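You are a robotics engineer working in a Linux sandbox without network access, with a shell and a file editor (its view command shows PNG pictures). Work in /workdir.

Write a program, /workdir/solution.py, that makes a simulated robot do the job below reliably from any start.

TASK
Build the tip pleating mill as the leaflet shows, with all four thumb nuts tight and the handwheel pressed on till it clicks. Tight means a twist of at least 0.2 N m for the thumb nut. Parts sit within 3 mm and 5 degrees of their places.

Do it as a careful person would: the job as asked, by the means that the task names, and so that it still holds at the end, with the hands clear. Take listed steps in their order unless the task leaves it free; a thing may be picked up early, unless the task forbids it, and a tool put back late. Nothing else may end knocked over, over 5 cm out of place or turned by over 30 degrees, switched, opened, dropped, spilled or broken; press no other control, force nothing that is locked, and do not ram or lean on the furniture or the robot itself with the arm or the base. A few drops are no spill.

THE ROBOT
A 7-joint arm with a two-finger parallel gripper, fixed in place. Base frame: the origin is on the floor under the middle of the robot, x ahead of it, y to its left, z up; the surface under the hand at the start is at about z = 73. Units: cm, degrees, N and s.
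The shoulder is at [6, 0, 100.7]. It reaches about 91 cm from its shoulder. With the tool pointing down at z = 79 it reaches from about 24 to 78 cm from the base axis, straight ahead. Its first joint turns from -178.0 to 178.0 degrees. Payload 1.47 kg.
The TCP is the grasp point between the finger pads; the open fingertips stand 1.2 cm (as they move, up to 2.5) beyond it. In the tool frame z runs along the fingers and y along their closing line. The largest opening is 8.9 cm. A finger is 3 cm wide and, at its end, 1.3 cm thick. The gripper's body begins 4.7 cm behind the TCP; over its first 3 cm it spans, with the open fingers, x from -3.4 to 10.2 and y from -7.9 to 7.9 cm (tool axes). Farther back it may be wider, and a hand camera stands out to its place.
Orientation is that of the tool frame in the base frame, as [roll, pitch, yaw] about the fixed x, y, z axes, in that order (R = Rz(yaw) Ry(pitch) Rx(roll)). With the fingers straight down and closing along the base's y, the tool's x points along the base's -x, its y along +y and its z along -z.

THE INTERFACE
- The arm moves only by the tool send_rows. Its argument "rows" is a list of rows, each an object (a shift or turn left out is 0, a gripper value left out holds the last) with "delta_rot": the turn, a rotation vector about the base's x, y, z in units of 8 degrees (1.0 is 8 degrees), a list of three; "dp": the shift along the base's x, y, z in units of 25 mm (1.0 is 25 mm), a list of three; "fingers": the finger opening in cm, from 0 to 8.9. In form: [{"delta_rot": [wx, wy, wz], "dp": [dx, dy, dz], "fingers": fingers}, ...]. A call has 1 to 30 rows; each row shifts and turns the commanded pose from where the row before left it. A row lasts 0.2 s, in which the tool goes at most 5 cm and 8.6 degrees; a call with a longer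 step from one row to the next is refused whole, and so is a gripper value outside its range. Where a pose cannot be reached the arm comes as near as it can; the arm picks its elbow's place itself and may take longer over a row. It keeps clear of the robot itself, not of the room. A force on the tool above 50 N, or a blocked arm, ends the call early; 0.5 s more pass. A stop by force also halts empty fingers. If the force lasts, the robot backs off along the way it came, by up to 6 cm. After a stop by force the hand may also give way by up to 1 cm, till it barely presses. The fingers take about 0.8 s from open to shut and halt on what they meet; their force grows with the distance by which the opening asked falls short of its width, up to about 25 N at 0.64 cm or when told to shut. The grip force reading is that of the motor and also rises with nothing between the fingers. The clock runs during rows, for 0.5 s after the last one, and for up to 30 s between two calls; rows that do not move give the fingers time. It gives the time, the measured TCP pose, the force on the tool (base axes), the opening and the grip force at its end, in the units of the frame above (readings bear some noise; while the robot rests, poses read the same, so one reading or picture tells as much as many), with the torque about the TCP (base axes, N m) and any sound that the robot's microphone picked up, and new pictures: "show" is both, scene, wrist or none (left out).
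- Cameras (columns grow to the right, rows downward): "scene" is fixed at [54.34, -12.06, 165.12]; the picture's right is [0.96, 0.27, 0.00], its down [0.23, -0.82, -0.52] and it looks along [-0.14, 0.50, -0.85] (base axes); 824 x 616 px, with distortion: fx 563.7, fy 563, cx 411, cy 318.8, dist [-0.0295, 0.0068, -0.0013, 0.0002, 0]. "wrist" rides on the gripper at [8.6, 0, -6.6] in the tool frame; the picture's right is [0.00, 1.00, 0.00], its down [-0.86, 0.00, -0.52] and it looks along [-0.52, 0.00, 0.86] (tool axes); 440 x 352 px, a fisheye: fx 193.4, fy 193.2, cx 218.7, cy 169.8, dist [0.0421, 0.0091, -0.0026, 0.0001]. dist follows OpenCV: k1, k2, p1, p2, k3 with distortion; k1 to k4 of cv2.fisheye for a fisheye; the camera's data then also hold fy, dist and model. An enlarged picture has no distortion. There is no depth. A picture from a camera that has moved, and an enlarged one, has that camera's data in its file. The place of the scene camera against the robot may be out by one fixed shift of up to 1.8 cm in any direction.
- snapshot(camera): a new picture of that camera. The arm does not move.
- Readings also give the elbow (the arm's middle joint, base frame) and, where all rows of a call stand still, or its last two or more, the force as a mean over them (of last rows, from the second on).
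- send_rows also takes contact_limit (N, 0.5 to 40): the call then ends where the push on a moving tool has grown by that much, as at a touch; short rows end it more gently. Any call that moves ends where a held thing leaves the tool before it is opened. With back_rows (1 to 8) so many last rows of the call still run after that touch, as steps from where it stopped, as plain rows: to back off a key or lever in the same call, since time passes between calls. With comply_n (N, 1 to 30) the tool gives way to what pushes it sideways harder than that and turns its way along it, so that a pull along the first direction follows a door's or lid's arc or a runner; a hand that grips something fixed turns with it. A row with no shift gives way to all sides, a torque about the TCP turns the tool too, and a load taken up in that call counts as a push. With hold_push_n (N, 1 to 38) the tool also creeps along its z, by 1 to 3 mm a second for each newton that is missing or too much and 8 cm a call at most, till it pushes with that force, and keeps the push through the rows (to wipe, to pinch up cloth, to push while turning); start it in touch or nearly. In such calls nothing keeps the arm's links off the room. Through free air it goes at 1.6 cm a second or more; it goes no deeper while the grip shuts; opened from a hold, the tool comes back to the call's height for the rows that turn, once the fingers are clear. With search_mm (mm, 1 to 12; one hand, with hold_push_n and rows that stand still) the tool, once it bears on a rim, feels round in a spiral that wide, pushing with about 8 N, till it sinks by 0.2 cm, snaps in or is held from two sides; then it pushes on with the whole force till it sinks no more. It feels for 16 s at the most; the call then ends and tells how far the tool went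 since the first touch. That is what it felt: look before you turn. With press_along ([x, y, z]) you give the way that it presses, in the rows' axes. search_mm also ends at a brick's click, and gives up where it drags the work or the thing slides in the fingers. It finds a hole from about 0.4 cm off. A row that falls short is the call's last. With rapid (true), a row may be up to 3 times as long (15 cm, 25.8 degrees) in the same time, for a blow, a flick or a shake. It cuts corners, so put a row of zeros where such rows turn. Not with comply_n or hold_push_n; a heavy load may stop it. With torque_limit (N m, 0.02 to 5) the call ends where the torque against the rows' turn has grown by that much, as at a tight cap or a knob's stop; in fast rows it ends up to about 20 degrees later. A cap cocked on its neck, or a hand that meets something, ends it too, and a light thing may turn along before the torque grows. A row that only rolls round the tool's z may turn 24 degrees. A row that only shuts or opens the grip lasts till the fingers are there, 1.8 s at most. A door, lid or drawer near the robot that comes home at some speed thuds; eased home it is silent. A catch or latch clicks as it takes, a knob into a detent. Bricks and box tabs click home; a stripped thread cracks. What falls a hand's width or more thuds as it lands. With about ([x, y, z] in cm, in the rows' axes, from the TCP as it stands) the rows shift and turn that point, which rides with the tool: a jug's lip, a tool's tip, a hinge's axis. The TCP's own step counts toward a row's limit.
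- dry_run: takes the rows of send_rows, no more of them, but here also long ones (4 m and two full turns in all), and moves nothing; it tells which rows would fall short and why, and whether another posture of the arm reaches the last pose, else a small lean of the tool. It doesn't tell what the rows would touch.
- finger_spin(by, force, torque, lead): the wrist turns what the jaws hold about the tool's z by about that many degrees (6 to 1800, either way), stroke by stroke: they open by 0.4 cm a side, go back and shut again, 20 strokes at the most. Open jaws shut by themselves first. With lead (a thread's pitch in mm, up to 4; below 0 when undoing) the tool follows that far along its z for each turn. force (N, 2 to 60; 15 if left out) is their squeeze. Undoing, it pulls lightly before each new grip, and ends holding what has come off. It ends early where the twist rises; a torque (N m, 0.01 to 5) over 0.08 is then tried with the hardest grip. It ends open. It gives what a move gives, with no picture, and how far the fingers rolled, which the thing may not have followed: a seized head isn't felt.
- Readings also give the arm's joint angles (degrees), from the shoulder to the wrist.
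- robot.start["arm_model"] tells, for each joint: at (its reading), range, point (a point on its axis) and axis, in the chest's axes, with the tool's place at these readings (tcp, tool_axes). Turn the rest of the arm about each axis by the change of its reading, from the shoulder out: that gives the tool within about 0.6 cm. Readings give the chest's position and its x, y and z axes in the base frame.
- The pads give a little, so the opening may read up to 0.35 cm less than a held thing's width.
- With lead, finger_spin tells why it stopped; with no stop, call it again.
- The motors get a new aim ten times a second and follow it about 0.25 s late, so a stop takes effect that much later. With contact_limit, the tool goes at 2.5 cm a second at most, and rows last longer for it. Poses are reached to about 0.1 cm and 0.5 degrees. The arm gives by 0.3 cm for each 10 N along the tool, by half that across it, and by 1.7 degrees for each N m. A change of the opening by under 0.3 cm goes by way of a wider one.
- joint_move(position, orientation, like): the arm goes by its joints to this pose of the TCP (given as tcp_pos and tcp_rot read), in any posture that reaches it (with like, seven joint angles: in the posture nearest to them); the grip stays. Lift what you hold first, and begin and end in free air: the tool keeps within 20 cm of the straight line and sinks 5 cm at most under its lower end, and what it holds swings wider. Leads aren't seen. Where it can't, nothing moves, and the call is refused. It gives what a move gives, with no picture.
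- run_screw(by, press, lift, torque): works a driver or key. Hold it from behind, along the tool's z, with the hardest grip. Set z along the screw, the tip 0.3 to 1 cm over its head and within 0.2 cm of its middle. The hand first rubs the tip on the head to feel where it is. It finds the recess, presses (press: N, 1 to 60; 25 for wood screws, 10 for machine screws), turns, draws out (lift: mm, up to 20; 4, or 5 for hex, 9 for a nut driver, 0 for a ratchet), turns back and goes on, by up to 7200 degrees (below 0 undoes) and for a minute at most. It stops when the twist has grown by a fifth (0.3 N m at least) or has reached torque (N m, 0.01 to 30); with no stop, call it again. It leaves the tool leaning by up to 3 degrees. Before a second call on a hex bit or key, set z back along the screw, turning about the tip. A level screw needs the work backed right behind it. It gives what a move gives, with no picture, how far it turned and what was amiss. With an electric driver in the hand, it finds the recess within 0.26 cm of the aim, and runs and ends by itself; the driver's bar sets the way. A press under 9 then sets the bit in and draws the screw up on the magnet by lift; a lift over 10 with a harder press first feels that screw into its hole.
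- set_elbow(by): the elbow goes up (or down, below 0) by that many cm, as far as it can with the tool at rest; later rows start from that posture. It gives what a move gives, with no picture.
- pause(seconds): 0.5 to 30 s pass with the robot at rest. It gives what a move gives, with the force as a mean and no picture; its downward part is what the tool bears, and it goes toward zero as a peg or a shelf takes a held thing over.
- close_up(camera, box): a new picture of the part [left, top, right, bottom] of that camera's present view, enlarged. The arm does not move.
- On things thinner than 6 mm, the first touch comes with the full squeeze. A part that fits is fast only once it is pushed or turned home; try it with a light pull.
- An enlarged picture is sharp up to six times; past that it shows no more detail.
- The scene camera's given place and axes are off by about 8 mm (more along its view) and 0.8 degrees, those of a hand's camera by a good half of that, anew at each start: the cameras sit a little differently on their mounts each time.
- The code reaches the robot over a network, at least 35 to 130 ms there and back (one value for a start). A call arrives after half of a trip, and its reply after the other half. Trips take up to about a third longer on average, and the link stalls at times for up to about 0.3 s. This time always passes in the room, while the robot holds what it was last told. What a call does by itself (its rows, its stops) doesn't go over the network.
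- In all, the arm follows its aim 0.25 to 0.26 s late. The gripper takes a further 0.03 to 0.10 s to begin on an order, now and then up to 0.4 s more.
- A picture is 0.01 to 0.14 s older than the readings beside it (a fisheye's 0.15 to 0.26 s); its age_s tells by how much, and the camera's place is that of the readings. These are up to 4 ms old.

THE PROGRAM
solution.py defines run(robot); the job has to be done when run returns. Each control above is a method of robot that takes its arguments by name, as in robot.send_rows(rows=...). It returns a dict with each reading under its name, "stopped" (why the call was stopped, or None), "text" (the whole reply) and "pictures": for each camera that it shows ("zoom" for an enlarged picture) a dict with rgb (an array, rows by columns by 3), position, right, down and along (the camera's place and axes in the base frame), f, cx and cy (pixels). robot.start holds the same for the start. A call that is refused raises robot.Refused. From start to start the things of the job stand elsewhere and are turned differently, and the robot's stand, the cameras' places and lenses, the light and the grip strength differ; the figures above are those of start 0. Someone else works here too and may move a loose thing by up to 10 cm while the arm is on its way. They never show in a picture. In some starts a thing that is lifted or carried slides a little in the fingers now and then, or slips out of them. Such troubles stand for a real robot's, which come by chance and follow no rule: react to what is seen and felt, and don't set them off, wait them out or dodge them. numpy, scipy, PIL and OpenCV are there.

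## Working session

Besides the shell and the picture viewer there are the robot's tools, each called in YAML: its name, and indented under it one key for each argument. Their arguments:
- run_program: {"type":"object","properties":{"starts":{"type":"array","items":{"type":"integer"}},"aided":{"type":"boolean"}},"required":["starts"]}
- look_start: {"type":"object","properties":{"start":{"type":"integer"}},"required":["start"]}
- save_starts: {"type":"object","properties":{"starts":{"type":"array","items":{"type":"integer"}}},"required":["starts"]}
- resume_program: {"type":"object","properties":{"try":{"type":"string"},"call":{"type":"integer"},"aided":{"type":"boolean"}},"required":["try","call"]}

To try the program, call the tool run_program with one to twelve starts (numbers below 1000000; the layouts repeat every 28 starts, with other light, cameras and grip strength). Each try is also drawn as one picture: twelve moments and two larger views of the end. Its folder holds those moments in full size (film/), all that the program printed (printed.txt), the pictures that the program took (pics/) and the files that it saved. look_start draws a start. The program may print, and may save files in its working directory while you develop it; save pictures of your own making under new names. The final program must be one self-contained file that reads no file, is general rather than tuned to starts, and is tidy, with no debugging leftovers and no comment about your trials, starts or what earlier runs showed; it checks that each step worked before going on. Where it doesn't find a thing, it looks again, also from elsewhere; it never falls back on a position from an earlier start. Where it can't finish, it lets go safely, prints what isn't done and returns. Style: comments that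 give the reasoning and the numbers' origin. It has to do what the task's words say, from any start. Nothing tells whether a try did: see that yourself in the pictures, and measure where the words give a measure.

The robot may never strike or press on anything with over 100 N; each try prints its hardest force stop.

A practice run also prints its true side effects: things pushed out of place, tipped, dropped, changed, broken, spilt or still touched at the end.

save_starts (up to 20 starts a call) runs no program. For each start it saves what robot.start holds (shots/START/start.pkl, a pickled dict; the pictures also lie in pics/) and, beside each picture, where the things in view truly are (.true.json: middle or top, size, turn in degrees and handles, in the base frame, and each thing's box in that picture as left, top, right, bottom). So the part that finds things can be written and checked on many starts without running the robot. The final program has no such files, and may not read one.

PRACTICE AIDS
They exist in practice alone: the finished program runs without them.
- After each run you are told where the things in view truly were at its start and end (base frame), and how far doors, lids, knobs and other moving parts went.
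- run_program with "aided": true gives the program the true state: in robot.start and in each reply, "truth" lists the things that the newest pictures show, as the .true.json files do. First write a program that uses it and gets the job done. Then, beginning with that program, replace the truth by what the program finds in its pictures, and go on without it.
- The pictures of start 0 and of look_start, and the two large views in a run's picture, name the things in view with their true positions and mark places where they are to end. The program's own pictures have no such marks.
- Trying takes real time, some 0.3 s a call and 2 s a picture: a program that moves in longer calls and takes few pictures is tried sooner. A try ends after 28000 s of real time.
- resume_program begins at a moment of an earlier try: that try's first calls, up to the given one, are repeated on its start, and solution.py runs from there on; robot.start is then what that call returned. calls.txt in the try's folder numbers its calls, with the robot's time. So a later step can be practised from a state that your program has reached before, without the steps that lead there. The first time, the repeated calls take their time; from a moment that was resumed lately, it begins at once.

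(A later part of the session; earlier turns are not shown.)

run_program:
  starts: [6,7,10,13,16,18,19,32,36,37]
  aided: true

```text
start 6: the program ran to its end; ended at 1772 s after 385 calls; force stops 0; side effects: none; picture: runs/020_start6/film.png
truly, at the start (base frame, cm): brown bearing block middle [24.4, 33.3, 73.7], turned -5.0 degrees; brown bearing block middle [34.1, 60.6, 73.7], turned -125.0 degrees; white bearing block middle [31.4, 53.8, 74.5], turned -92.0 degrees; white bearing block middle [12.9, 51.6, 74.5], turned -55.0 degrees; blue bearing block middle [28.6, 65.4, 74.0], turned 127.0 degrees; blue bearing block middle [34.5, 41.3, 74.0], turned -10.0 degrees; steel roller middle [65.4, 19.9, 75.3], turned 43.0 degrees; brass roller middle [68.7, 25.1, 75.3], turned 43.0 degrees; feed guide middle [45.6, 13.9, 74.0], turned -129.0 degrees; catch tray middle [26.9, 44.3, 74.5], turned 38.0 degrees; handwheel middle [76.5, 15.5, 76.3], turned -137.0 degrees; thumb nut middle [65.5, 37.8, 73.7], turned -175.0 degrees; thumb nut middle [49.5, 20.0, 73.7], turned 164.0 degrees; thumb nut middle [30.6, 25.8, 73.7], turned 24.0 degrees; thumb nut middle [54.4, 28.2, 73.7], turned -70.0 degrees
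truly, at the end (base frame, cm): brown bearing block middle [39.9, 36.5, 77.3], turned -45.0 degrees; brown bearing block middle [47.8, 28.6, 77.3], turned -45.0 degrees; white bearing block middle [39.9, 36.5, 79.6], turned 135.0 degrees; white bearing block middle [47.8, 28.6, 79.6], turned -45.0 degrees; blue bearing block middle [47.8, 28.6, 82.1], turned 135.0 degrees; blue bearing block middle [39.9, 36.5, 82.1], turned -45.0 degrees; steel roller middle [44.9, 31.5, 78.1], turned 45.0 degrees; brass roller middle [43.8, 32.6, 81.1], turned 45.0 degrees; feed guide middle [39.5, 28.1, 80.0], turned -45.0 degrees; catch tray middle [48.9, 37.6, 75.7], turned -45.0 degrees; handwheel middle [50.6, 25.8, 78.1], turned -135.0 degrees; thumb nut middle [45.8, 26.6, 83.8], turned -168.0 degrees; thumb nut middle [49.8, 30.6, 83.8], turned -28.0 degrees; thumb nut middle [37.9, 34.5, 83.8], turned -5.0 degrees; thumb nut middle [41.9, 38.5, 83.8], turned -94.0 degrees
[340] felt feed guide ['h: [0.02, -0.07, 0.01]'] stopped in row 5: it sank and bears agai
[341] push feed guide False short 0.49 F [ 0.5 -0.2  0.8]
[348] felt feed guide [': [-0.15, -0.04, 0.05]'] stopped in row 5: it sank and bears agai
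[349] push feed guide False short 0.45 F [-0.7 -0.5 10.2]
[356] felt feed guide ['uch: [0.0, -0.01, 0.0]'] 
[357] push feed guide False short 0.43 F [-4.2 -2.2 15.8]
[371] grip feed guide SLID sup 0.50/0.64 d [ 0.29 -0.04 -0.89] rot -5.3 true-est [ 0.04 -0.01  0.08] tilt 6
[379] felt feed guide ['ch: [0.12, 0.0, -0.33]'] 
steps 15 calls 385 real 1981 cpu 74

start 7: the program ran to its end; ended at 1130 s after 264 calls; force stops 0; side effects: none; picture: runs/020_start7/film.png
truly, at the start (base frame, cm): brown bearing block middle [32.5, 15.1, 73.7], turned -139.0 degrees; brown bearing block middle [21.8, 32.8, 73.7], turned 47.0 degrees; white bearing block middle [9.6, 39.0, 74.5], turned 156.0 degrees; white bearing block middle [20.1, 48.4, 74.5], turned 44.0 degrees; blue bearing block middle [45.8, 46.9, 74.0], turned -61.0 degrees; blue bearing block middle [6.9, 52.8, 74.0], turned 26.0 degrees; steel roller middle [63.4, 15.6, 75.3], turned 41.0 degrees; brass roller middle [66.9, 20.7, 75.3], turned 41.0 degrees; feed guide middle [63.7, -3.3, 74.0], turned -75.0 degrees; catch tray middle [26.6, 56.0, 74.5], turned -141.0 degrees; handwheel middle [74.3, 10.8, 76.3], turned -139.0 degrees; thumb nut middle [41.2, 10.9, 73.7], turned 140.0 degrees; thumb nut middle [51.9, 5.9, 73.7], turned -23.0 degrees; thumb nut middle [30.4, 39.9, 73.7], turned -26.0 degrees; thumb nut middle [67.9, 31.2, 73.7], turned -149.0 degrees
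truly, at the end (base frame, cm): brown bearing block middle [44.3, 25.1, 77.3], turned 135.0 degrees; brown bearing block middle [36.3, 33.0, 77.3], turned 135.0 degrees; white bearing block middle [44.3, 25.1, 79.6], turned 135.0 degrees; white bearing block middle [36.3, 33.0, 79.6], turned -45.0 degrees; blue bearing block middle [36.4, 33.0, 82.1], turned -44.0 degrees; blue bearing block middle [44.2, 25.0, 82.1], turned -45.0 degrees; steel roller middle [41.4, 28.0, 78.1], turned 45.0 degrees; brass roller middle [40.3, 29.0, 81.1], turned 45.0 degrees; feed guide middle [35.9, 24.6, 80.0], turned -45.0 degrees; catch tray middle [45.2, 34.1, 75.7], turned 135.0 degrees; handwheel middle [47.1, 22.2, 78.1], turned -135.0 degrees; thumb nut middle [46.2, 27.0, 83.8], turned 115.0 degrees; thumb nut middle [34.4, 31.0, 83.8], turned -3.0 degrees; thumb nut middle [38.3, 34.9, 83.8], turned -61.0 degrees; thumb nut middle [42.3, 23.1, 83.8], turned -171.0 degrees
[12] survey wrist white[-30. -15.]>[-29. -15.] missing - 0.7s
[14] survey wrist blue [-42.  -7.]>[-40.  -7.] missing - 0.8s
steps 15 calls 264 real 1452 cpu 52

start 10: the program ran to its end; ended at 1352 s after 345 calls; force stops 0; side effects: none; picture: runs/020_start10/film.png
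truly, at the start (base frame, cm): brown bearing block middle [54.3, 47.6, 73.7], turned -159.0 degrees; brown bearing block middle [27.2, 69.5, 73.7], turned -95.0 degrees; white bearing block middle [21.5, 42.0, 74.5], turned -12.0 degrees; white bearing block middle [30.9, 42.7, 74.5], turned -35.0 degrees; blue bearing block middle [21.9, 55.5, 74.0], turned -89.0 degrees; blue bearing block middle [15.3, 69.1, 74.0], turned 89.0 degrees; steel roller middle [57.1, 22.9, 75.3], turned 53.0 degrees; brass roller middle [59.4, 28.6, 75.3], turned 53.0 degrees; feed guide middle [68.9, 3.4, 74.0], turned 64.0 degrees; catch tray middle [38.1, 53.6, 74.5], turned -168.0 degrees; handwheel middle [68.8, 20.6, 76.3], turned -127.0 degrees; thumb nut middle [52.9, 15.4, 73.7], turned -37.0 degrees; thumb nut middle [55.0, 9.2, 73.7], turned -170.0 degrees; thumb nut middle [47.7, 18.1, 73.7], turned 149.0 degrees; thumb nut middle [63.1, 37.5, 73.7], turned 158.0 degrees; roller board middle [60.5, 24.2, 73.6], turned -37.0 degrees
truly, at the end (base frame, cm): brown bearing block middle [36.4, 40.1, 77.3], turned 135.0 degrees; brown bearing block middle [44.3, 32.1, 77.3], turned -45.0 degrees; white bearing block middle [44.3, 32.1, 79.6], turned -45.0 degrees; white bearing block middle [36.4, 40.1, 79.6], turned -45.0 degrees; blue bearing block middle [36.3, 40.1, 82.1], turned -46.0 degrees; blue bearing block middle [44.3, 32.1, 82.1], turned 135.0 degrees; steel roller middle [41.5, 35.0, 78.1], turned 45.0 degrees; brass roller middle [40.4, 36.0, 81.1], turned 45.0 degrees; feed guide middle [36.0, 31.7, 80.0], turned -45.0 degrees; catch tray middle [45.2, 41.2, 75.7], turned 135.0 degrees; handwheel middle [47.2, 29.2, 78.1], turned -135.0 degrees; thumb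 nut middle [34.4, 38.0, 83.8], turned -57.0 degrees; thumb nut middle [42.3, 30.1, 83.8], turned 106.0 degrees; thumb nut middle [46.2, 34.1, 83.8], turned 92.0 degrees; thumb nut middle [38.3, 42.0, 83.8], turned 152.0 degrees
[232] survey wrist -thumb[23. -6.] missing ['thumb nut'] 0.4s
[232] examine thumb nut False
[234] survey wrist +thumb[16. -8.] missing - 0.5s
[271] felt thumb nut [' [-0.15, -0.09, -0.69]'] stopped in row 5: it sank and bears agai
[306] SLIP catch tray [-14.32  11.2    5.4 ] o 0.0
[308] survey wrist +catch[-15.  12.] missing - 1.0s
[314] grip catch tray SLID sup 0.49/0.59 d [ 0.29  0.03 -0.27] rot 3.7 true-est [ 0.02 -0.3  -0.27] tilt 0
[323] felt catch tray [': [-0.15, 0.17, -0.39]'] 
steps 15 calls 345 real 1659 cpu 70

start 13: the program ran to its end; ended at 1221 s after 320 calls; force stops 0; side effects: none; picture: runs/020_start13/film.png
truly, at the start (base frame, cm): brown bearing block middle [27.6, 41.9, 73.7], turned 176.0 degrees; brown bearing block middle [18.4, 53.1, 73.7], turned -2.0 degrees; white bearing block middle [37.2, 75.5, 74.5], turned 142.0 degrees; white bearing block middle [33.1, 54.2, 74.5], turned -169.0 degrees; blue bearing block middle [43.9, 64.4, 74.0], turned -75.0 degrees; blue bearing block middle [51.3, 59.6, 74.0], turned -133.0 degrees; steel roller middle [61.3, 27.4, 75.3], turned 47.0 degrees; brass roller middle [64.3, 32.8, 75.3], turned 47.0 degrees; feed guide middle [63.7, 10.2, 74.0], turned -170.0 degrees; catch tray middle [25.3, 62.3, 74.5], turned 1.0 degrees; handwheel middle [72.8, 23.7, 76.3], turned -133.0 degrees; thumb nut middle [59.7, 19.4, 73.7], turned 158.0 degrees; thumb nut middle [75.0, 10.4, 73.7], turned -116.0 degrees; thumb nut middle [58.2, 60.7, 73.7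], turned -56.0 degrees; thumb nut middle [50.0, 23.9, 73.7], turned 4.0 degrees
truly, at the end (base frame, cm): brown bearing block middle [43.4, 47.2, 77.3], turned 135.0 degrees; brown bearing block middle [51.3, 39.2, 77.3], turned -45.0 degrees; white bearing block middle [51.4, 39.2, 79.6], turned 135.0 degrees; white bearing block middle [43.4, 47.1, 79.6], turned 135.0 degrees; blue bearing block middle [51.4, 39.2, 82.1], turned -45.0 degrees; blue bearing block middle [43.4, 47.1, 82.1], turned -45.0 degrees; steel roller middle [48.4, 42.2, 78.1], turned 45.0 degrees; brass roller middle [47.3, 43.2, 81.1], turned 45.0 degrees; feed guide middle [43.0, 38.8, 80.0], turned -45.0 degrees; catch tray middle [52.3, 48.3, 75.7], turned -45.0 degrees; handwheel middle [54.1, 36.5, 78.1], turned -135.0 degrees; thumb nut middle [41.4, 45.1, 83.8], turned 86.0 degrees; thumb nut middle [49.3, 37.2, 83.8], turned -101.0 degrees; thumb nut middle [45.4, 49.1, 83.8], turned -101.0 degrees; thumb nut middle [53.3, 41.2, 83.8], turned 29.0 degrees
[283] NO PLAN False feed guide [12.91 -5.41  1.7 ] 0.2s
[286] NO PLAN False feed guide [11.94 -5.16  1.7 ] 0.3s
[289] take feed guide False o 8.88 J7 68/89 off [0.11 0.01 6.54]
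[289] NO PLAN False feed guide [11.94 -5.16  1.7 ] 0.2s
[292] NO PLAN False feed guide [12.   -4.68  1.7 ] 0.2s
[295] HOLD UNSEEN feed guide sup 0.21/0.28
[299] hold feed guide SLID sup 0.22/0.30 d [ 0.58 -0.05 -0.77] rot -10.7 true-est [-0.   -0.07  0.16] tilt 70
[306] survey wrist feed [-21.  -5.]>[-22.  -6.] missing - 0.3s
steps 15 calls 320 real 1562 cpu 70

start 16: the program ran to its end; ended at 1160 s after 299 calls; force stops 0; side effects: none; picture: runs/020_start16/film.png
truly, at the start (base frame, cm): brown bearing block middle [48.6, 22.1, 73.7], turned -176.0 degrees; brown bearing block middle [10.6, 61.6, 73.7], turned 147.0 degrees; white bearing block middle [31.1, 79.0, 74.5], turned 40.0 degrees; white bearing block middle [31.2, 65.6, 74.5], turned -75.0 degrees; blue bearing block middle [26.1, 58.4, 74.0], turned 47.0 degrees; blue bearing block middle [56.8, 52.1, 74.0], turned 150.0 degrees; steel roller middle [66.3, 26.4, 75.3], turned 48.0 degrees; brass roller middle [69.1, 31.9, 75.3], turned 48.0 degrees; feed guide middle [65.9, 11.7, 74.0], turned 39.0 degrees; catch tray middle [45.6, 59.9, 74.5], turned -153.0 degrees; handwheel middle [77.8, 23.1, 76.3], turned -132.0 degrees; thumb nut middle [55.0, 17.0, 73.7], turned -139.0 degrees; thumb nut middle [29.6, 45.3, 73.7], turned -164.0 degrees; thumb nut middle [36.0, 50.0, 73.7], turned -77.0 degrees; thumb nut middle [83.8, 30.6, 73.7], turned 81.0 degrees; roller board middle [69.8, 27.4, 73.6], turned -42.0 degrees
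truly, at the end (base frame, cm): brown bearing block middle [39.8, 43.6, 77.3], turned -45.0 degrees; brown bearing block middle [47.8, 35.7, 77.3], turned 135.0 degrees; white bearing block middle [47.8, 35.7, 79.6], turned 135.0 degrees; white bearing block middle [39.8, 43.6, 79.6], turned -45.0 degrees; blue bearing block middle [47.8, 35.6, 82.1], turned 135.0 degrees; blue bearing block middle [39.8, 43.5, 82.1], turned 135.0 degrees; steel roller middle [44.9, 38.6, 78.1], turned 45.0 degrees; brass roller middle [43.8, 39.6, 81.1], turned 45.0 degrees; feed guide middle [39.5, 35.2, 80.0], turned -44.0 degrees; catch tray middle [48.9, 44.7, 75.7], turned -44.0 degrees; handwheel middle [50.6, 32.9, 78.1], turned -135.0 degrees; thumb nut middle [49.8, 37.6, 83.8], turned -169.0 degrees; thumb nut middle [37.9, 41.6, 83.8], turned 162.0 degrees; thumb nut middle [41.9, 45.5, 83.8], turned -111.0 degrees; thumb nut middle [45.8, 33.7, 83.8], turned 88.0 degrees
[12] survey wrist steel[25.  7.]>[24.  6.] brass[25. 13.]>[23. 12.] missing - 1.0s
[42] survey wrist feed [37. -4.]>[35. -4.] missing - 0.5s
[95] felt white block [' [-0.02, -0.05, -6.14]'] stopped in row 5: it sank and bears agai
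[101] survey wrist thumb[37. 23.]>[35. 22.] missing - 0.4s
[219] survey wrist handw[37. 13.]>[35. 12.] missing - 0.3s
steps 15 calls 299 real 1474 cpu 57

start 18: the program ran to its end; ended at 1178 s after 283 calls; force stops 0; side effects: none; picture: runs/020_start18/film.png
truly, at the start (base frame, cm): brown bearing block middle [24.8, 47.9, 73.7], turned 151.0 degrees; brown bearing block middle [38.8, 39.4, 73.7], turned 155.0 degrees; white bearing block middle [34.3, 30.7, 74.5], turned -21.0 degrees; white bearing block middle [50.6, 38.5, 74.5], turned 78.0 degrees; blue bearing block middle [45.0, 50.6, 74.0], turned 62.0 degrees; blue bearing block middle [30.8, 43.2, 74.0], turned 146.0 degrees; steel roller middle [65.8, 10.2, 75.3], turned 39.0 degrees; brass roller middle [69.5, 15.2, 75.3], turned 39.0 degrees; feed guide middle [62.2, -1.5, 74.0], turned 79.0 degrees; catch tray middle [24.8, 36.1, 74.5], turned 75.0 degrees; handwheel middle [76.7, 5.1, 76.3], turned -141.0 degrees; thumb nut middle [62.1, 27.6, 73.7], turned 40.0 degrees; thumb nut middle [46.3, 1.0, 73.7], turned -132.0 degrees; thumb nut middle [50.3, 7.5, 73.7], turned -26.0 degrees; thumb nut middle [53.1, -7.6, 73.7], turned 39.0 degrees; roller board middle [69.5, 10.7, 73.6], turned -51.0 degrees
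truly, at the end (base frame, cm): brown bearing block middle [51.4, 18.0, 77.3], turned 135.0 degrees; brown bearing block middle [43.5, 25.9, 77.3], turned 135.0 degrees; white bearing block middle [43.4, 25.9, 79.6], turned -45.0 degrees; white bearing block middle [51.3, 17.9, 79.6], turned 135.0 degrees; blue bearing block middle [51.3, 18.0, 82.1], turned 135.0 degrees; blue bearing block middle [43.5, 25.9, 82.1], turned 135.0 degrees; steel roller middle [48.5, 20.8, 78.1], turned 45.0 degrees; brass roller middle [47.3, 21.9, 81.1], turned 45.0 degrees; feed guide middle [43.0, 17.6, 80.0], turned -45.0 degrees; catch tray middle [52.5, 26.9, 75.7], turned 134.0 degrees; handwheel middle [54.2, 15.1, 78.1], turned -135.0 degrees; thumb nut middle [45.4, 27.9, 83.8], turned -31.0 degrees; thumb nut middle [41.4, 23.9, 83.8], turned -123.0 degrees; thumb nut middle [53.3, 20.0, 83.8], turned -39.0 degrees; thumb nut middle [49.4, 16.0, 83.8], turned -24.0 degrees
[12] survey wrist handw[34.  9.]>[32.  9.] missing - 1.0s
[40] felt brown block [' [-0.16, -0.04, -7.67]'] stopped in row 5: it sank and bears agai
[73] felt white block [': [-0.06, -0.1, -0.06]'] 
[86] hold white block SLID sup 0.82/0.82 d [ 0.01 -0.01  0.3 ] rot 0.0 true-est [-0.03  0.04  0.02] tilt 0
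[100] hold brass roller SLID sup 0.68/0.69 d [-0.    0.    0.16] rot 0.0 true-est [-0.03  0.07  0.06] tilt 90
[230] hold handwheel SLID sup 0.59/0.72 d [-0.01  0.    0.13] rot -2.4 true-est [0.01 0.04 0.09] tilt 93
steps 15 calls 283 real 1529 cpu 59

start 19: the program ran to its end; ended at 1143 s after 290 calls; force stops 0; side effects: none; picture: runs/020_start19/film.png
truly, at the start (base frame, cm): brown bearing block middle [21.7, 40.8, 73.7], turned -151.0 degrees; brown bearing block middle [9.5, 64.3, 73.7], turned 138.0 degrees; white bearing block middle [36.5, 49.7, 74.5], turned 7.0 degrees; white bearing block middle [48.6, 48.9, 74.5], turned -48.0 degrees; blue bearing block middle [21.1, 60.3, 74.0], turned 127.0 degrees; blue bearing block middle [33.7, 62.0, 74.0], turned -4.0 degrees; steel roller middle [60.9, 23.5, 75.3], turned 46.0 degrees; brass roller middle [64.0, 28.9, 75.3], turned 46.0 degrees; feed guide middle [77.1, 33.7, 74.0], turned 47.0 degrees; catch tray middle [25.1, 47.0, 74.5], turned 137.0 degrees; handwheel middle [72.3, 19.7, 76.3], turned -134.0 degrees; thumb nut middle [32.9, 23.1, 73.7], turned 79.0 degrees; thumb nut middle [44.1, 22.1, 73.7], turned -159.0 degrees; thumb nut middle [28.5, 29.6, 73.7], turned -33.0 degrees; thumb nut middle [53.7, 22.0, 73.7], turned -138.0 degrees
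truly, at the end (base frame, cm): brown bearing block middle [36.3, 40.0, 77.3], turned 135.0 degrees; brown bearing block middle [44.2, 32.2, 77.3], turned 135.0 degrees; white bearing block middle [36.3, 40.0, 79.6], turned -45.0 degrees; white bearing block middle [44.2, 32.1, 79.6], turned -45.0 degrees; blue bearing block middle [44.3, 32.1, 82.1], turned 135.0 degrees; blue bearing block middle [36.3, 40.1, 82.1], turned -45.0 degrees; steel roller middle [41.4, 35.0, 78.1], turned 45.0 degrees; brass roller middle [40.2, 36.1, 81.1], turned 45.0 degrees; feed guide middle [35.9, 31.8, 80.0], turned -45.0 degrees; catch tray middle [45.3, 41.3, 75.7], turned 136.0 degrees; handwheel middle [47.1, 29.2, 78.1], turned -135.0 degrees; thumb nut middle [34.4, 38.0, 83.8], turned 37.0 degrees; thumb nut middle [46.2, 34.1, 83.8], turned 159.0 degrees; thumb nut middle [38.3, 42.0, 83.8], turned -44.0 degrees; thumb nut middle [42.3, 30.1, 83.8], turned -147.0 degrees
[12] survey scene 14 missing ['steel roller'] 5.1s
[12] survey wrist +steel[22.  6.] missing - 1.4s
[166] felt thumb nut [' [-0.03, -0.04, -0.03]'] stopped in row 5: it sank and bears agai
[192] felt thumb nut ['h: [0.0, -0.09, -0.63]'] stopped in row 5: it sank and bears agai
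[218] felt thumb nut [': [-0.03, -0.1, -0.66]'] stopped in row 5: it sank and bears agai
steps 15 calls 290 real 1400 cpu 53

start 32: the program ran to its end; ended at 1236 s after 305 calls; force stops 0; side effects: none; picture: runs/020_start32/film.png
truly, at the start (base frame, cm): brown bearing block middle [24.5, 66.6, 73.7], turned -46.0 degrees; brown bearing block middle [59.3, 53.2, 73.7], turned 57.0 degrees; white bearing block middle [35.7, 51.2, 74.5], turned 128.0 degrees; white bearing block middle [40.7, 64.3, 74.5], turned 138.0 degrees; blue bearing block middle [33.7, 57.0, 74.0], turned 148.0 degrees; blue bearing block middle [27.7, 37.9, 74.0], turned -157.0 degrees; steel roller middle [62.2, 29.9, 75.3], turned 42.0 degrees; brass roller middle [65.7, 35.1, 75.3], turned 42.0 degrees; feed guide middle [82.2, 13.5, 74.0], turned -153.0 degrees; catch tray middle [23.2, 47.8, 74.5], turned 118.0 degrees; handwheel middle [73.3, 25.4, 76.3], turned -138.0 degrees; thumb nut middle [57.1, 6.3, 73.7], turned -49.0 degrees; thumb nut middle [37.0, 27.0, 73.7], turned -127.0 degrees; thumb nut middle [44.8, 21.2, 73.7], turned -104.0 degrees; thumb nut middle [52.1, 30.1, 73.7], turned -131.0 degrees; roller board middle [65.8, 30.5, 73.6], turned -48.0 degrees
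truly, at the end (base frame, cm): brown bearing block middle [47.9, 35.7, 77.3], turned -45.0 degrees; brown bearing block middle [39.9, 43.5, 77.3], turned -45.0 degrees; white bearing block middle [39.9, 43.6, 79.6], turned 135.0 degrees; white bearing block middle [47.9, 35.7, 79.6], turned 135.0 degrees; blue bearing block middle [47.8, 35.7, 82.1], turned 135.0 degrees; blue bearing block middle [39.9, 43.5, 82.1], turned 135.0 degrees; steel roller middle [45.0, 38.5, 78.1], turned 45.0 degrees; brass roller middle [43.9, 39.6, 81.1], turned 45.0 degrees; feed guide middle [39.5, 35.2, 80.0], turned -45.0 degrees; catch tray middle [49.0, 44.8, 75.7], turned 135.0 degrees; handwheel middle [50.7, 32.8, 78.1], turned -135.0 degrees; thumb nut middle [45.8, 33.7, 83.8], turned -46.0 degrees; thumb nut middle [49.8, 37.6, 83.8], turned -169.0 degrees; thumb nut middle [37.9, 41.6, 83.8], turned -118.0 degrees; thumb nut middle [41.9, 45.5, 83.8], turned -155.0 degrees
[15] survey wrist brown[ 1. 21.]>[11. 20.] missing - 0.8s
[15] examine brown block False
[23] SLIP brown block [23.84 -7.62  5.45] o 0.02
[25] survey wrist +brown[23. -5.] missing - 1.0s
[65] hold steel roller SLID sup 0.64/0.66 d [-0.    0.    0.17] rot -0.0 true-est [-0.06 -0.01 -0.05] tilt 90
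[100] felt white block [' [-0.13, -0.02, -6.17]'] stopped in row 5: it sank and bears agai
[148] felt blue block [' [-0.06, -0.01, -1.93]'] stopped in row 5: it sank and bears agai
[167] felt thumb nut [' [-0.07, -0.08, -0.69]'] stopped in row 5: it sank and bears agai
steps 15 calls 305 real 1555 cpu 61

start 36: the program ran to its end; ended at 1206 s after 319 calls; force stops 0; side effects: none; picture: runs/020_start36/film.png
truly, at the start (base frame, cm): brown bearing block middle [22.9, 41.8, 73.7], turned -130.0 degrees; brown bearing block middle [30.8, 75.1, 73.7], turned -138.0 degrees; white bearing block middle [42.4, 57.4, 74.5], turned -92.0 degrees; white bearing block middle [33.4, 51.9, 74.5], turned 169.0 degrees; blue bearing block middle [27.6, 58.2, 74.0], turned -78.0 degrees; blue bearing block middle [6.4, 60.6, 74.0], turned 121.0 degrees; steel roller middle [61.6, 20.0, 75.3], turned 49.0 degrees; brass roller middle [64.4, 25.5, 75.3], turned 49.0 degrees; feed guide middle [57.2, 9.9, 74.0], turned -11.0 degrees; catch tray middle [18.3, 51.4, 74.5], turned 170.0 degrees; handwheel middle [73.2, 16.7, 76.3], turned -131.0 degrees; thumb nut middle [46.1, 19.0, 73.7], turned -15.0 degrees; thumb nut middle [31.9, 30.1, 73.7], turned 15.0 degrees; thumb nut middle [25.3, 47.9, 73.7], turned 65.0 degrees; thumb nut middle [78.6, 22.6, 73.7], turned -174.0 degrees; roller board middle [65.1, 21.0, 73.6], turned -41.0 degrees
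truly, at the end (base frame, cm): brown bearing block middle [39.9, 43.6, 77.3], turned -45.0 degrees; brown bearing block middle [47.8, 35.7, 77.3], turned 135.0 degrees; white bearing block middle [47.8, 35.6, 79.6], turned -45.0 degrees; white bearing block middle [39.9, 43.5, 79.6], turned 135.0 degrees; blue bearing block middle [39.8, 43.5, 82.1], turned -45.0 degrees; blue bearing block middle [47.7, 35.7, 82.1], turned 135.0 degrees; steel roller middle [44.9, 38.6, 78.1], turned 45.0 degrees; brass roller middle [43.9, 39.5, 81.1], turned 45.0 degrees; feed guide middle [39.5, 35.2, 80.0], turned -45.0 degrees; catch tray middle [48.9, 44.7, 75.7], turned 135.0 degrees; handwheel middle [50.6, 32.9, 78.1], turned -135.0 degrees; thumb nut middle [49.8, 37.6, 83.8], turned -37.0 degrees; thumb nut middle [37.9, 41.6, 83.8], turned 5.0 degrees; thumb nut middle [41.9, 45.5, 83.8], turned 40.0 degrees; thumb nut middle [45.8, 33.7, 83.8], turned 180.0 degrees
[35] examine brown block False
[107] survey wrist thumb[38. 13.]>[37. 13.] missing - 0.4s
[248] survey wrist handw[37.  5.]>[36.  4.] missing - 0.3s
[285] SLIP feed guide [ 5.61 -8.06 18.85] o 0.01
[287] survey wrist +feed [ 17. -10.] missing - 1.1s
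[295] SLIP feed guide [14.98 -9.94 12.93] o 0.0
[297] survey wrist +feed [ 17. -10.] missing - 1.3s
[303] take feed guide False o 2.1 J7 -60/-64 off [ 0.22 -0.01  6.25]
steps 15 calls 319 real 1499 cpu 67

start 37: the program ran to its end; ended at 1544 s after 304 calls; force stops 0; side effects: none; picture: runs/020_start37/film.png
truly, at the start (base frame, cm): brown bearing block middle [30.8, 43.6, 73.7], turned -49.0 degrees; brown bearing block middle [24.2, 54.3, 73.7], turned -28.0 degrees; white bearing block middle [20.0, 40.4, 74.5], turned -81.0 degrees; white bearing block middle [42.0, 53.1, 74.5], turned 56.0 degrees; blue bearing block middle [35.7, 59.6, 74.0], turned 141.0 degrees; blue bearing block middle [30.0, 71.3, 74.0], turned 116.0 degrees; steel roller middle [59.9, 22.6, 75.3], turned 34.0 degrees; brass roller middle [64.0, 27.2, 75.3], turned 34.0 degrees; feed guide middle [64.5, 0.3, 74.0], turned -8.0 degrees; catch tray middle [24.4, 31.9, 74.5], turned 123.0 degrees; handwheel middle [70.2, 16.5, 76.3], turned -146.0 degrees; thumb nut middle [56.2, 12.2, 73.7], turned -43.0 degrees; thumb nut middle [34.6, 39.0, 73.7], turned 163.0 degrees; thumb nut middle [44.9, 17.5, 73.7], turned -102.0 degrees; thumb nut middle [80.8, 28.1, 73.7], turned 2.0 degrees; leaflet middle [67.7, 54.6, 86.3], turned -53.0 degrees
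truly, at the end (base frame, cm): brown bearing block middle [39.8, 36.5, 77.3], turned -45.0 degrees; brown bearing block middle [47.8, 28.5, 77.3], turned -45.0 degrees; white bearing block middle [47.8, 28.5, 79.6], turned -45.0 degrees; white bearing block middle [39.8, 36.5, 79.6], turned 135.0 degrees; blue bearing block middle [39.9, 36.5, 82.1], turned 135.0 degrees; blue bearing block middle [47.7, 28.6, 82.1], turned 135.0 degrees; steel roller middle [44.9, 31.4, 78.1], turned 45.0 degrees; brass roller middle [43.8, 32.4, 81.1], turned 45.0 degrees; feed guide middle [39.4, 28.1, 80.0], turned -45.0 degrees; catch tray middle [48.9, 37.6, 75.7], turned 135.0 degrees; handwheel middle [50.6, 25.6, 78.1], turned -135.0 degrees; thumb nut middle [37.9, 34.5, 83.8], turned -126.0 degrees; thumb nut middle [41.9, 38.5, 83.8], turned 140.0 degrees; thumb nut middle [49.8, 30.5, 83.8], turned -141.0 degrees; thumb nut middle [45.8, 26.6, 83.8], turned -40.0 degrees
[51] hold steel roller SLID sup 0.63/0.64 d [-0.04  0.    0.35] rot -0.0 true-est [-2.2   2.13 -0.01] tilt 90
[58] confirm steel roller False 2 sup 0.50 [ 0.01  0.01 -0.02] true-est [-2.16  2.19  0.  ] tilt 90
[83] hold white block SLID sup 0.79/0.80 d [-0.01 -0.    0.25] rot 0.0 true-est [0.03 0.04 0.  ] tilt 0
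steps 15 calls 304 real 2070 cpu 58
```

```bash
cd /workdir; for s in 6; do echo == $s; awk -F'[][ ]' '$2>=325' runs/020_start$s/log.txt | cut -c1-200; done; echo == 37; sed -n '/plan steel/,/plan white/p' runs/020_start37/log.txt | cut -c1-200 | head -40
```

```text
== 6
[326 1614s] examine feed guide True sup 0.28 rest 0 tilt 0 moved [ 0.13  0.47 -0.47] true-est [-0.01 -0.49  0.77] tilt 9
[326 1614s] plan feed guide  [10.9 -9.7  0. ] direct w0.8 lean 15 spin -36 slack 35.4 cost 6.7 (0.7s)
[329 1622s] examine feed guide True sup 0.40 rest 0 tilt 0 moved [-0.14 -0.44  0.  ] true-est [ 0.13 -0.05  0.77] tilt 9
[329 1622s] plan feed guide  [ 11.2 -10.1   0. ] direct w0.8 lean 0 spin -25 slack 30.9 cost 3.5 (0.3s)
[330 1622s]     send_rows ['stopped in row 17: the force on the tool changed by as much as was asked; the commanded pose now lies on the r'] F [0.0, 0.8, 0.0] o 2.07
[332 1628s] !! grip feed guide SLID sup 0.50/0.63 d [ 0.07 -0.05 -0.87] rot -5.9 true-est [ 0.05 -0.02  0.09] tilt 6
[333 1631s] take feed guide True o 0.77 J7 27/25 off [-0.15 -0.1   2.13]
[335 1635s] hold feed guide  sup 0.72/0.72 d [-0.    0.01 -0.  ] rot -0.0 true-est [0.1  0.02 0.07] tilt 1
[337 1637s]     send_rows ['stopped in row 22: the force on the tool changed by as much as was asked; the commanded pose now lies on the r'] F [-0.3, -0.1, 0.7] o 0.77
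[339 1643s]     send_rows ['stopped in row 3: the force on the tool changed by as much as was asked; the commanded pose now lies on the ro'] F [-0.5, -0.8, 1.7] o 0.77
[340 1644s]     send_rows ['the tool went since the first touch: [0.02, -0.07, 0.01]', 'stopped in row 5: it sank and bears again, or is held from two sides; the commanded pose is now the measured o']
[340 1652s] !! felt feed guide ['h: [0.02, -0.07, 0.01]'] stopped in row 5: it sank and bears agai
[341 1652s]     send_rows ['stopped in row 2: the force on the tool changed by as much as was asked; the commanded pose now lies on the ro'] F [0.5, -0.2, 0.8] o 0.77
[341 1653s] !! push feed guide False short 0.49 F [ 0.5 -0.2  0.8]
[343 1656s] hold feed guide  sup 0.68/0.68 d [-0.    0.03 -0.01] rot -0.0 true-est [ 0.09 -0.01  0.14] tilt 1
[345 1658s]     send_rows ['stopped in row 21: the force on the tool changed by as much as was asked; the commanded pose now lies on the r'] F [0.3, -0.3, 0.4] o 0.77
[347 1664s]     send_rows ['stopped in row 3: the force on the tool changed by as much as was asked; the commanded pose now lies on the ro'] F [-0.2, -0.9, 0.2] o 0.77
[348 1666s]     send_rows ['the tool went since the first touch: [-0.15, -0.04, 0.05]', 'stopped in row 5: it sank and bears again, or is held from two sides; the commanded pose is now the measured o'
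[348 1673s] !! felt feed guide [': [-0.15, -0.04, 0.05]'] stopped in row 5: it sank and bears agai
[349 1674s] !! push feed guide False short 0.45 F [-0.7 -0.5 10.2]
[351 1677s] hold feed guide  sup 0.69/0.69 d [-0.    0.02 -0.01] rot 0.0 true-est [0.13 0.   0.15] tilt 1
[353 1679s]     send_rows ['stopped in row 20: the force on the tool changed by as much as was asked; the commanded pose now lies on the r'] F [0.2, 0.1, 0.0] o 0.77
[355 1685s]     send_rows ['stopped in row 3: the force on the tool changed by as much as was asked; the commanded pose now lies on the ro'] F [0.2, -0.2, 1.1] o 0.77
[356 1686s]     send_rows ['the tool went since the first touch: [0.0, -0.01, 0.0]'] F [-2.6, 0.1, 7.7] o 0.77
[356 1704s] !! felt feed guide ['uch: [0.0, -0.01, 0.0]'] 
[357 1704s] !! push feed guide False short 0.43 F [-4.2 -2.2 15.8]
[359 1708s] hold feed guide  sup 0.68/0.68 d [-0.    0.04  0.01] rot 0.0 true-est [0.05 0.03 0.12] tilt 0
[361 1712s] hold feed guide  sup 0.61/0.61 d [0.01 0.03 0.  ] rot 0.0 true-est [ 0.09 -0.08  0.17] tilt 0
[363 1714s]     send_rows ['stopped in row 3: the force on the tool changed by as much as was asked; the commanded pose now lies on the ro'] F [-0.5, 0.0, 0.8] o 0.77
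[365 1718s] plan feed guide  [ 11.2 -10.2   0. ] direct w0.8 lean 0 spin -24 slack 30.9 cost 3.5 (0.4s)
[368 1720s] examine feed guide True sup 0.37 rest 0 tilt 0 moved [-0.19  0.02  0.  ] true-est [ 0.23 -0.01  0.76] tilt 9
[368 1720s] plan feed guide  [ 11.  -10.3   0. ] direct w0.8 lean 0 spin -22 slack 30.7 cost 3.0 (0.2s)
[369 1720s]     send_rows ['stopped in row 15: the force on the tool changed by as much as was asked; the commanded pose now lies on the r'] F [0.6, -0.1, 0.0] o 2.13
[371 1726s] !! grip feed guide SLID sup 0.50/0.64 d [ 0.29 -0.04 -0.89] rot -5.3 true-est [ 0.04 -0.01  0.08] tilt 6
[372 1728s] take feed guide True o 0.79 J7 25/22 off [ 0.05 -0.04  2.05]
[374 1732s] hold feed guide  sup 0.71/0.71 d [-0.01  0.    0.  ] rot 0.0 true-est [0.1  0.02 0.07] tilt 1
[376 1734s]     send_rows ['stopped in row 22: the force on the tool changed by as much as was asked; the commanded pose now lies on the r'] F [0.2, 0.6, 1.4] o 0.79
[378 1741s]     send_rows ['stopped in row 2: the force on the tool changed by as much as was asked; the commanded pose now lies on the ro'] F [0.8, 1.1, -0.3] o 0.79
[379 1742s]     send_rows ['the tool went since the first touch: [0.12, 0.0, -0.33]'] F [-4.3, 2.5, 6.6] o 0.79
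[379 1759s] !! felt feed guide ['ch: [0.12, 0.0, -0.33]'] 
[380 1760s] push feed guide True short -0.03 F [-5.3  1.   9.3]
[383 1764s] confirm feed guide True 1 sup 0.67 [ 0.06 -0.02 -0.13] true-est [ 0.09 -0.04 -0.08] tilt 0
== 37
[41 87s] plan steel roller  [16.7  4.6  2.2] direct w3.0 lean 0 spin 98 slack 14.5 cost 1.8 (0.3s)
[44 91s] examine steel roller True sup 0.49 rest 0 tilt 0 moved [-1.61  2.62  0.05] true-est [ 1.82 -2.57 -0.  ] tilt 90
[44 91s] plan steel roller  [16.8  4.7  2.3] direct w3.0 lean 0 spin 99 slack 14.4 cost 1.8 (0.2s)
[47 97s] grip steel roller  sup 0.49/0.51 d [-0.    0.   -0.02] rot 0.0 true-est [ 1.7  -2.58 -0.  ] tilt 90
[48 99s] take steel roller True o 2.92 J7 -114/-99 off [-0.12  0.06  2.08]
[51 107s] !! hold steel roller SLID sup 0.63/0.64 d [-0.04  0.    0.35] rot -0.0 true-est [-2.2   2.13 -0.01] tilt 90
[53 115s] push steel roller True short -0.01 F [ 0.8  1.2 -1.6]
[58 125s] !! confirm steel roller False 2 sup 0.50 [ 0.01  0.01 -0.02] true-est [-2.16  2.19  0.  ] tilt 90
[58 125s] plan steel roller  [0.  0.  5.1] direct w3.0 lean 0 spin 94 slack 22.5 cost 1.8 (0.3s)
[61 128s] examine steel roller True sup 0.58 rest 0 tilt 0 moved [-0.02  0.01 -0.01] true-est [ 0.02 -0.04  0.03] tilt 90
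[61 128s] plan steel roller  [-0.   0.   5.1] direct w3.0 lean 0 spin 94 slack 22.5 cost 1.7 (0.3s)
[64 134s] grip steel roller  sup 0.57/0.58 d [-0.06  0.01 -0.  ] rot 0.0 true-est [ 0.03 -0.03  0.03] tilt 90
[65 136s] take steel roller True o 2.9 J7 -108/-94 off [-0.09  0.02  1.95]
[68 144s] hold steel roller  sup 0.64/0.64 d [-0.    0.01  0.  ] rot 0.0 true-est [-0.04 -0.02 -0.03] tilt 90
[70 153s] push steel roller True short -0.03 F [-0.4 -0.8 -3.6]
[73 156s] confirm steel roller True 1 sup 0.54 [-0.02  0.   -0.02] true-est [ 0.04 -0.01  0.  ] tilt 90
[73 156s] plan white block  [-15.9  13.    0. ] direct w1.8 lean 0 spin -90 slack 8.5 cost 2.3 (0.3s)
```

```bash
cd /workdir; echo == 13; awk -F'[][ ]' '$2>=272' runs/020_start13/log.txt | cut -c1-190; echo == 36;  awk -F'[][ ]' '$2>=278' runs/020_start36/log.txt | cut -c1-190
```

```text
== 13
[273 1117s] confirm catch tray True 1 sup 0.62 [-0.08 -0.07 -0.05] true-est [-0.11  0.02  0.  ] tilt 0
[273 1117s] plan feed guide  [ 34.8 -12.   -0. ] direct w0.8 lean 0 spin -91 slack 13.2 cost 3.4 (0.8s)
[276 1123s] examine feed guide True sup 0.61 rest 0 tilt 0 moved [-0.07  0.05  0.  ] true-est [ 0.12 -0.01 -0.03] tilt 0
[276 1123s] plan feed guide  [ 34.7 -12.   -0. ] direct w0.8 lean 0 spin -90 slack 13.3 cost 2.8 (0.4s)
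[279 1129s] grip feed guide  sup 0.61/0.61 d [0.   0.03 0.07] rot 0.0 true-est [-0.01 -0.02 -0.03] tilt 0
[280 1131s] take feed guide True o 0.81 J7 82/90 off [0.04 0.02 1.96]
[281 1131s]     send_rows ['stopped in row 19: the held thing left the tool; the commanded pose is now the measured one'] F [-1.4, 2.5, 1.1] o 0.0
[281 1136s] !! SLIP feed guide [ 4.26 -7.29 18.42] o 0.0
[283 1138s] !! survey wrist +feed [13. -5.] missing - 1.4s
[283 1138s] !! NO PLAN False feed guide [12.91 -5.41  1.7 ] 0.2s
[283 1138s] plan feed guide FINE [12.9 -5.4  1.7] aside[-21.  -6.   3.] w8.4 lean 25 spin -107 slack 21.1 cost 21.3 (1.7s)
[286 1147s] examine feed guide True sup 0.44 rest 1 tilt 0 moved [-0.38  0.89  0.  ] true-est [ 0.45 -0.76  0.62] tilt 154
[286 1147s] !! NO PLAN False feed guide [11.94 -5.16  1.7 ] 0.3s
[286 1147s] plan feed guide FINE [11.9 -5.2  1.7] aside[-21.  -6.   3.] w8.4 lean 25 spin -92 slack 18.3 cost 20.7 (1.3s)
[287 1147s]     send_rows ['stopped in row 16: the force on the tool changed by as much as was asked; the commanded pose now lies on the r'] F [-0.2, -0.1, 1.2] o 8.88
[289 1155s] !! take feed guide False o 8.88 J7 68/89 off [0.11 0.01 6.54]
[289 1155s] !! NO PLAN False feed guide [11.94 -5.16  1.7 ] 0.2s
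[289 1155s] plan feed guide FINE [11.9 -5.2  1.7] aside[-21.  -6.   3.] w8.4 lean 25 spin -92 slack 18.3 cost 20.6 (1.1s)
[292 1158s] examine feed guide True sup 0.49 rest 1 tilt 0 moved [0.3  0.28 0.  ] true-est [ 0.25 -0.73  0.62] tilt 154
[292 1158s] !! NO PLAN False feed guide [12.   -4.68  1.7 ] 0.2s
[292 1158s] plan feed guide FINE [12.  -4.7  1.7] aside[-21.  -6.   3.] w8.4 lean 25 spin -102 slack 19.6 cost 20.8 (0.9s)
[295 1166s] !! HOLD UNSEEN feed guide sup 0.21/0.28
[295 1166s] grip feed guide  sup 0.21/0.28 true-est [ 0.2  -1.03  0.62] tilt 154
[296 1168s] take feed guide True o 8.61 J7 74/102 off [ 0.76 -0.14  1.8 ]
[299 1176s] !! hold feed guide SLID sup 0.22/0.30 d [ 0.58 -0.05 -0.77] rot -10.7 true-est [-0.   -0.07  0.16] tilt 70
[301 1178s]     send_rows ['stopped in row 6: the force on the tool changed by as much as was asked; the commanded pose now lies on the ro'] F [0.3, 0.0, 0.5] o 8.48
[303 1182s] plan feed guide  [-20.9  -5.1   0. ] direct w0.8 lean 0 spin 22 slack 14.4 cost 3.1 (0.5s)
[306 1190s] !! survey wrist feed [-21.  -5.]>[-22.  -6.] missing - 0.3s
[307 1190s] examine feed guide True sup 0.62 rest 0 tilt 0 moved [-1.95  0.14  0.  ] true-est [-0.03  0.01 -0.03] tilt 0
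[307 1190s] plan feed guide  [-22.4  -6.4   0. ] direct w0.8 lean 0 spin 24 slack 15.0 cost 2.5 (0.3s)
[310 1197s] grip feed guide  sup 0.63/0.63 d [-0.08  0.03  0.08] rot 0.0 true-est [0.01 0.01 0.07] tilt 0
[311 1199s] take feed guide True o 0.81 J7 -6/-23 off [-0.06  0.02  1.94]
[313 1202s] hold feed guide  sup 0.68/0.68 d [-0.02  0.   -0.  ] rot 0.0 true-est [ 0.02 -0.05 -0.03] tilt 0
[315 1205s]     send_rows ['stopped in row 22: the force on the tool changed by as much as was asked; the commanded pose now lies on the r'] F [0.2, 1.2, 0.4] o 0.81
[315 1210s] push feed guide True short -0.05 F [0.2 1.2 0.4]
[318 1213s] confirm feed guide True 1 sup 0.70 [ 0.02  0.03 -0.13] true-est [ 0.03  0.04 -0.08] tilt 0
== 36
[280 1132s] examine feed guide True sup 0.70 rest 0 tilt 0 moved [-0.01 -0.01  0.  ] true-est [-0.02  0.06 -0.03] tilt 0
[280 1132s] plan feed guide  [ 30.5 -11.6   0. ] direct w0.8 lean 0 spin 68 slack 21.2 cost 2.5 (0.3s)
[283 1138s] grip feed guide  sup 0.69/0.69 d [0.01 0.04 0.05] rot -0.0 true-est [-0.02  0.08 -0.03] tilt 0
[284 1140s] take feed guide True o 0.79 J7 -63/-68 off [-0.    0.01  1.85]
[285 1140s]     send_rows ['stopped in row 12: the held thing left the tool; the commanded pose is now the measured one'] F [-2.5, -0.1, 1.4] o 0.01
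[285 1143s] !! SLIP feed guide [ 5.61 -8.06 18.85] o 0.01
[287 1145s] !! survey wrist +feed [ 17. -10.] missing - 1.1s
[287 1145s] plan feed guide  [17.1 -9.9  0. ] direct w0.8 lean 0 spin 43 slack 25.8 cost 2.5 (0.3s)
[290 1150s] examine feed guide True sup 0.71 rest 0 tilt 0 moved [ 0.07 -0.16  0.  ] true-est [-0.03  0.03 -0.03] tilt 0
[290 1150s] plan feed guide  [17.2 -9.9  0. ] direct w0.8 lean 0 spin 44 slack 25.8 cost 2.4 (0.3s)
[293 1156s] grip feed guide  sup 0.69/0.70 d [-0.04  0.03  0.08] rot -0.0 true-est [-0.01  0.04  0.06] tilt 0
[294 1158s] take feed guide True o 0.78 J7 -39/-44 off [ 0.07 -0.34  1.96]
[295 1158s]     send_rows ['stopped in row 6: the held thing left the tool; the commanded pose is now the measured one'] F [0.0, 1.6, 0.9] o 0.0
[295 1160s] !! SLIP feed guide [14.98 -9.94 12.93] o 0.0
[297 1162s] !! survey wrist +feed [ 17. -10.] missing - 1.3s
[297 1162s] plan feed guide  [16.9 -9.7  0. ] direct w0.8 lean 0 spin 63 slack 25.6 cost 2.6 (0.4s)
[300 1166s] examine feed guide True sup 0.68 rest 0 tilt 0 moved [ 0.08 -0.02  0.  ] true-est [ 0.04  0.05 -0.03] tilt 0
[300 1166s] plan feed guide  [17.  -9.6  0. ] direct w0.8 lean 0 spin 64 slack 25.6 cost 2.5 (0.5s)
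[303 1174s] !! take feed guide False o 2.1 J7 -60/-64 off [ 0.22 -0.01  6.25]
[303 1174s] plan feed guide  [17.  -9.6  0. ] direct w0.8 lean 0 spin 64 slack 25.6 cost 2.5 (0.5s)
[306 1176s] examine feed guide True sup 0.70 rest 0 tilt 0 moved [-0.01 -0.04  0.  ] true-est [ 0.06  0.08 -0.03] tilt 0
[306 1176s] plan feed guide  [17.  -9.7  0. ] direct w0.8 lean 0 spin 64 slack 25.6 cost 2.5 (0.3s)
[309 1182s] grip feed guide  sup 0.68/0.68 d [-0.02  0.03  0.1 ] rot -0.0 true-est [-0.01 -0.    0.06] tilt 0
[310 1184s] take feed guide True o 0.8 J7 -57/-64 off [0.15 0.07 1.93]
[312 1187s] hold feed guide  sup 0.74/0.74 d [-0.02  0.   -0.  ] rot 0.0 true-est [-0.    0.06  0.  ] tilt 1
[314 1195s] push feed guide True short -0.03 F [-1.  -1.9  4.6]
[317 1198s] confirm feed guide True 1 sup 0.74 [ 0.03 -0.03 -0.19] true-est [ 0.06  0.02 -0.08] tilt 0
```

```bash
cd /workdir; grep -H '!! SLIP' runs/01[2-9]*/log.txt runs/02*/log.txt | grep -v '^runs/01[346]' | sed 's/runs.//; s/.log.txt//; s/!! SLIP//' | cut -c1-110; echo; grep -h 'SLID' runs/020*/log.txt | cut -c1-130; grep -B3 -A3 'SLIP' runs/020_start6/log.txt | cut -c1-150
```

```text
015_start11:[150 290s]  blue block [-27.05 -10.55   4.19] o 6.49
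015_start5:[40 89s]  brown block [-3.27 -1.98 18.14] o 0.0
017_start12:[395 1571s]  catch tray [-28.19   5.22   8.47] o 0.0
017_start13:[266 1096s]  catch tray [ 0.13  7.67 15.74] o 0.01
017_start6:[45 107s]  brown block [-18.02   9.74   9.86] o 0.0
019_start35:[20 49s]  brown block [-15.72 -10.37   5.3 ] o 0.0
019_start35:[143 291s]  blue block [-22.9   -3.86   8.49] o 0.03
020_start10:[306 1258s]  catch tray [-14.32  11.2    5.4 ] o 0.0
020_start13:[281 1136s]  feed guide [ 4.26 -7.29 18.42] o 0.0
020_start32:[23 58s]  brown block [23.84 -7.62  5.45] o 0.02
020_start36:[285 1143s]  feed guide [ 5.61 -8.06 18.85] o 0.01
020_start36:[295 1160s]  feed guide [14.98 -9.94 12.93] o 0.0
020_start6:[321 1602s]  feed guide [ 4.85 -8.39 18.72] o 0.0

[36 79s] !! hold brown block SLID sup 0.75/0.76 d [-0.05  0.01  0.33] rot -0.0 true-est [0.05 0.11 0.02] tilt 0
[314 1273s] !! grip catch tray SLID sup 0.49/0.59 d [ 0.29  0.03 -0.27] rot 3.7 true-est [ 0.02 -0.3  -0.27] tilt 0
[143 285s] !! grip thumb nut SLID sup 0.50/0.51 d [ 0.59  0.1  -0.59] rot -0.0 true-est [ 0.85  0.21 -0.16] tilt 1
[299 1176s] !! hold feed guide SLID sup 0.22/0.30 d [ 0.58 -0.05 -0.77] rot -10.7 true-est [-0.   -0.07  0.16] tilt 70
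[86 188s] !! hold white block SLID sup 0.82/0.82 d [ 0.01 -0.01  0.3 ] rot 0.0 true-est [-0.03  0.04  0.02] tilt 0
[100 216s] !! hold brass roller SLID sup 0.68/0.69 d [-0.    0.    0.16] rot 0.0 true-est [-0.03  0.07  0.06] tilt 90
[230 1063s] !! hold handwheel SLID sup 0.59/0.72 d [-0.01  0.    0.13] rot -2.4 true-est [0.01 0.04 0.09] tilt 93
[65 141s] !! hold steel roller SLID sup 0.64/0.66 d [-0.    0.    0.17] rot -0.0 true-est [-0.06 -0.01 -0.05] tilt 90
[21 51s] !! hold brown block SLID sup 0.75/0.75 d [0.   0.   0.18] rot 0.0 true-est [-0.08  0.01 -0.03] tilt 0
[51 107s] !! hold steel roller SLID sup 0.63/0.64 d [-0.04  0.    0.35] rot -0.0 true-est [-2.2   2.13 -0.01] tilt 90
[83 173s] !! hold white block SLID sup 0.79/0.80 d [-0.01 -0.    0.25] rot 0.0 true-est [0.03 0.04 0.  ] tilt 0
[172 485s] !! hold thumb nut SLID sup 0.35/0.45 d [ 0.56  0.03 -0.08] rot 21.0 true-est [0.01 0.03 0.02] tilt 71
[332 1628s] !! grip feed guide SLID sup 0.50/0.63 d [ 0.07 -0.05 -0.87] rot -5.9 true-est [ 0.05 -0.02  0.09] tilt 6
[371 1726s] !! grip feed guide SLID sup 0.50/0.64 d [ 0.29 -0.04 -0.89] rot -5.3 true-est [ 0.04 -0.01  0.08] tilt 6
[319 1597s] grip feed guide  sup 0.64/0.64 d [-0.05 -0.02  0.1 ] rot -0.0 true-est [-0.02 -0.01  0.07] tilt 0
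[320 1600s] take feed guide True o 0.8 J7 61/60 off [-0.02 -0.04  1.94]
[321 1600s]     send_rows ['stopped in row 12: the held thing left the tool; the commanded pose is now the measured one'] F [-0.5, 1.7, 0.0] o 0.0
[321 1602s] !! SLIP feed guide [ 4.85 -8.39 18.72] o 0.0
[323 1605s] !! survey wrist +feed [ 11. -10.] missing - 1.8s
[323 1605s] plan feed guide  [10.7 -9.7  2.3] aside[21. -9.  2.] w8.4 lean 17 spin -104 slack 32.4 cost 17.6 (2.3s)
[326 1614s] examine feed guide True sup 0.28 rest 0 tilt 0 moved [ 0.13  0.47 -0.47] true-est [-0.01 -0.49  0.77] tilt 9
```

```bash
cd /workdir; ls runs/020_start36; sed -n '283,286p;294,296p' runs/020_start36/calls.txt | cut -c1-1500; ls runs/020_start36/pics | tail -22
```

```text
calls.txt
film
film.png
log.txt
pics
printed.txt
solution.py
283 1138.4 s close_up
284 1140.3 s send_rows
285 1143.2 s send_rows
286 1145.4 s send_rows
294 1158.0 s send_rows
295 1159.7 s send_rows
296 1162.1 s send_rows
335_wrist.json
335_wrist.png
336_zoom.json
336_zoom.png
339_zoom.json
339_zoom.png
343_wrist.json
343_wrist.png
345_wrist.json
345_wrist.png
346_zoom.json
346_zoom.png
352_wrist.json
352_wrist.png
353_zoom.json
353_zoom.png
356_zoom.json
356_zoom.png
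359_zoom.json
359_zoom.png
364_zoom.json
364_zoom.png
```

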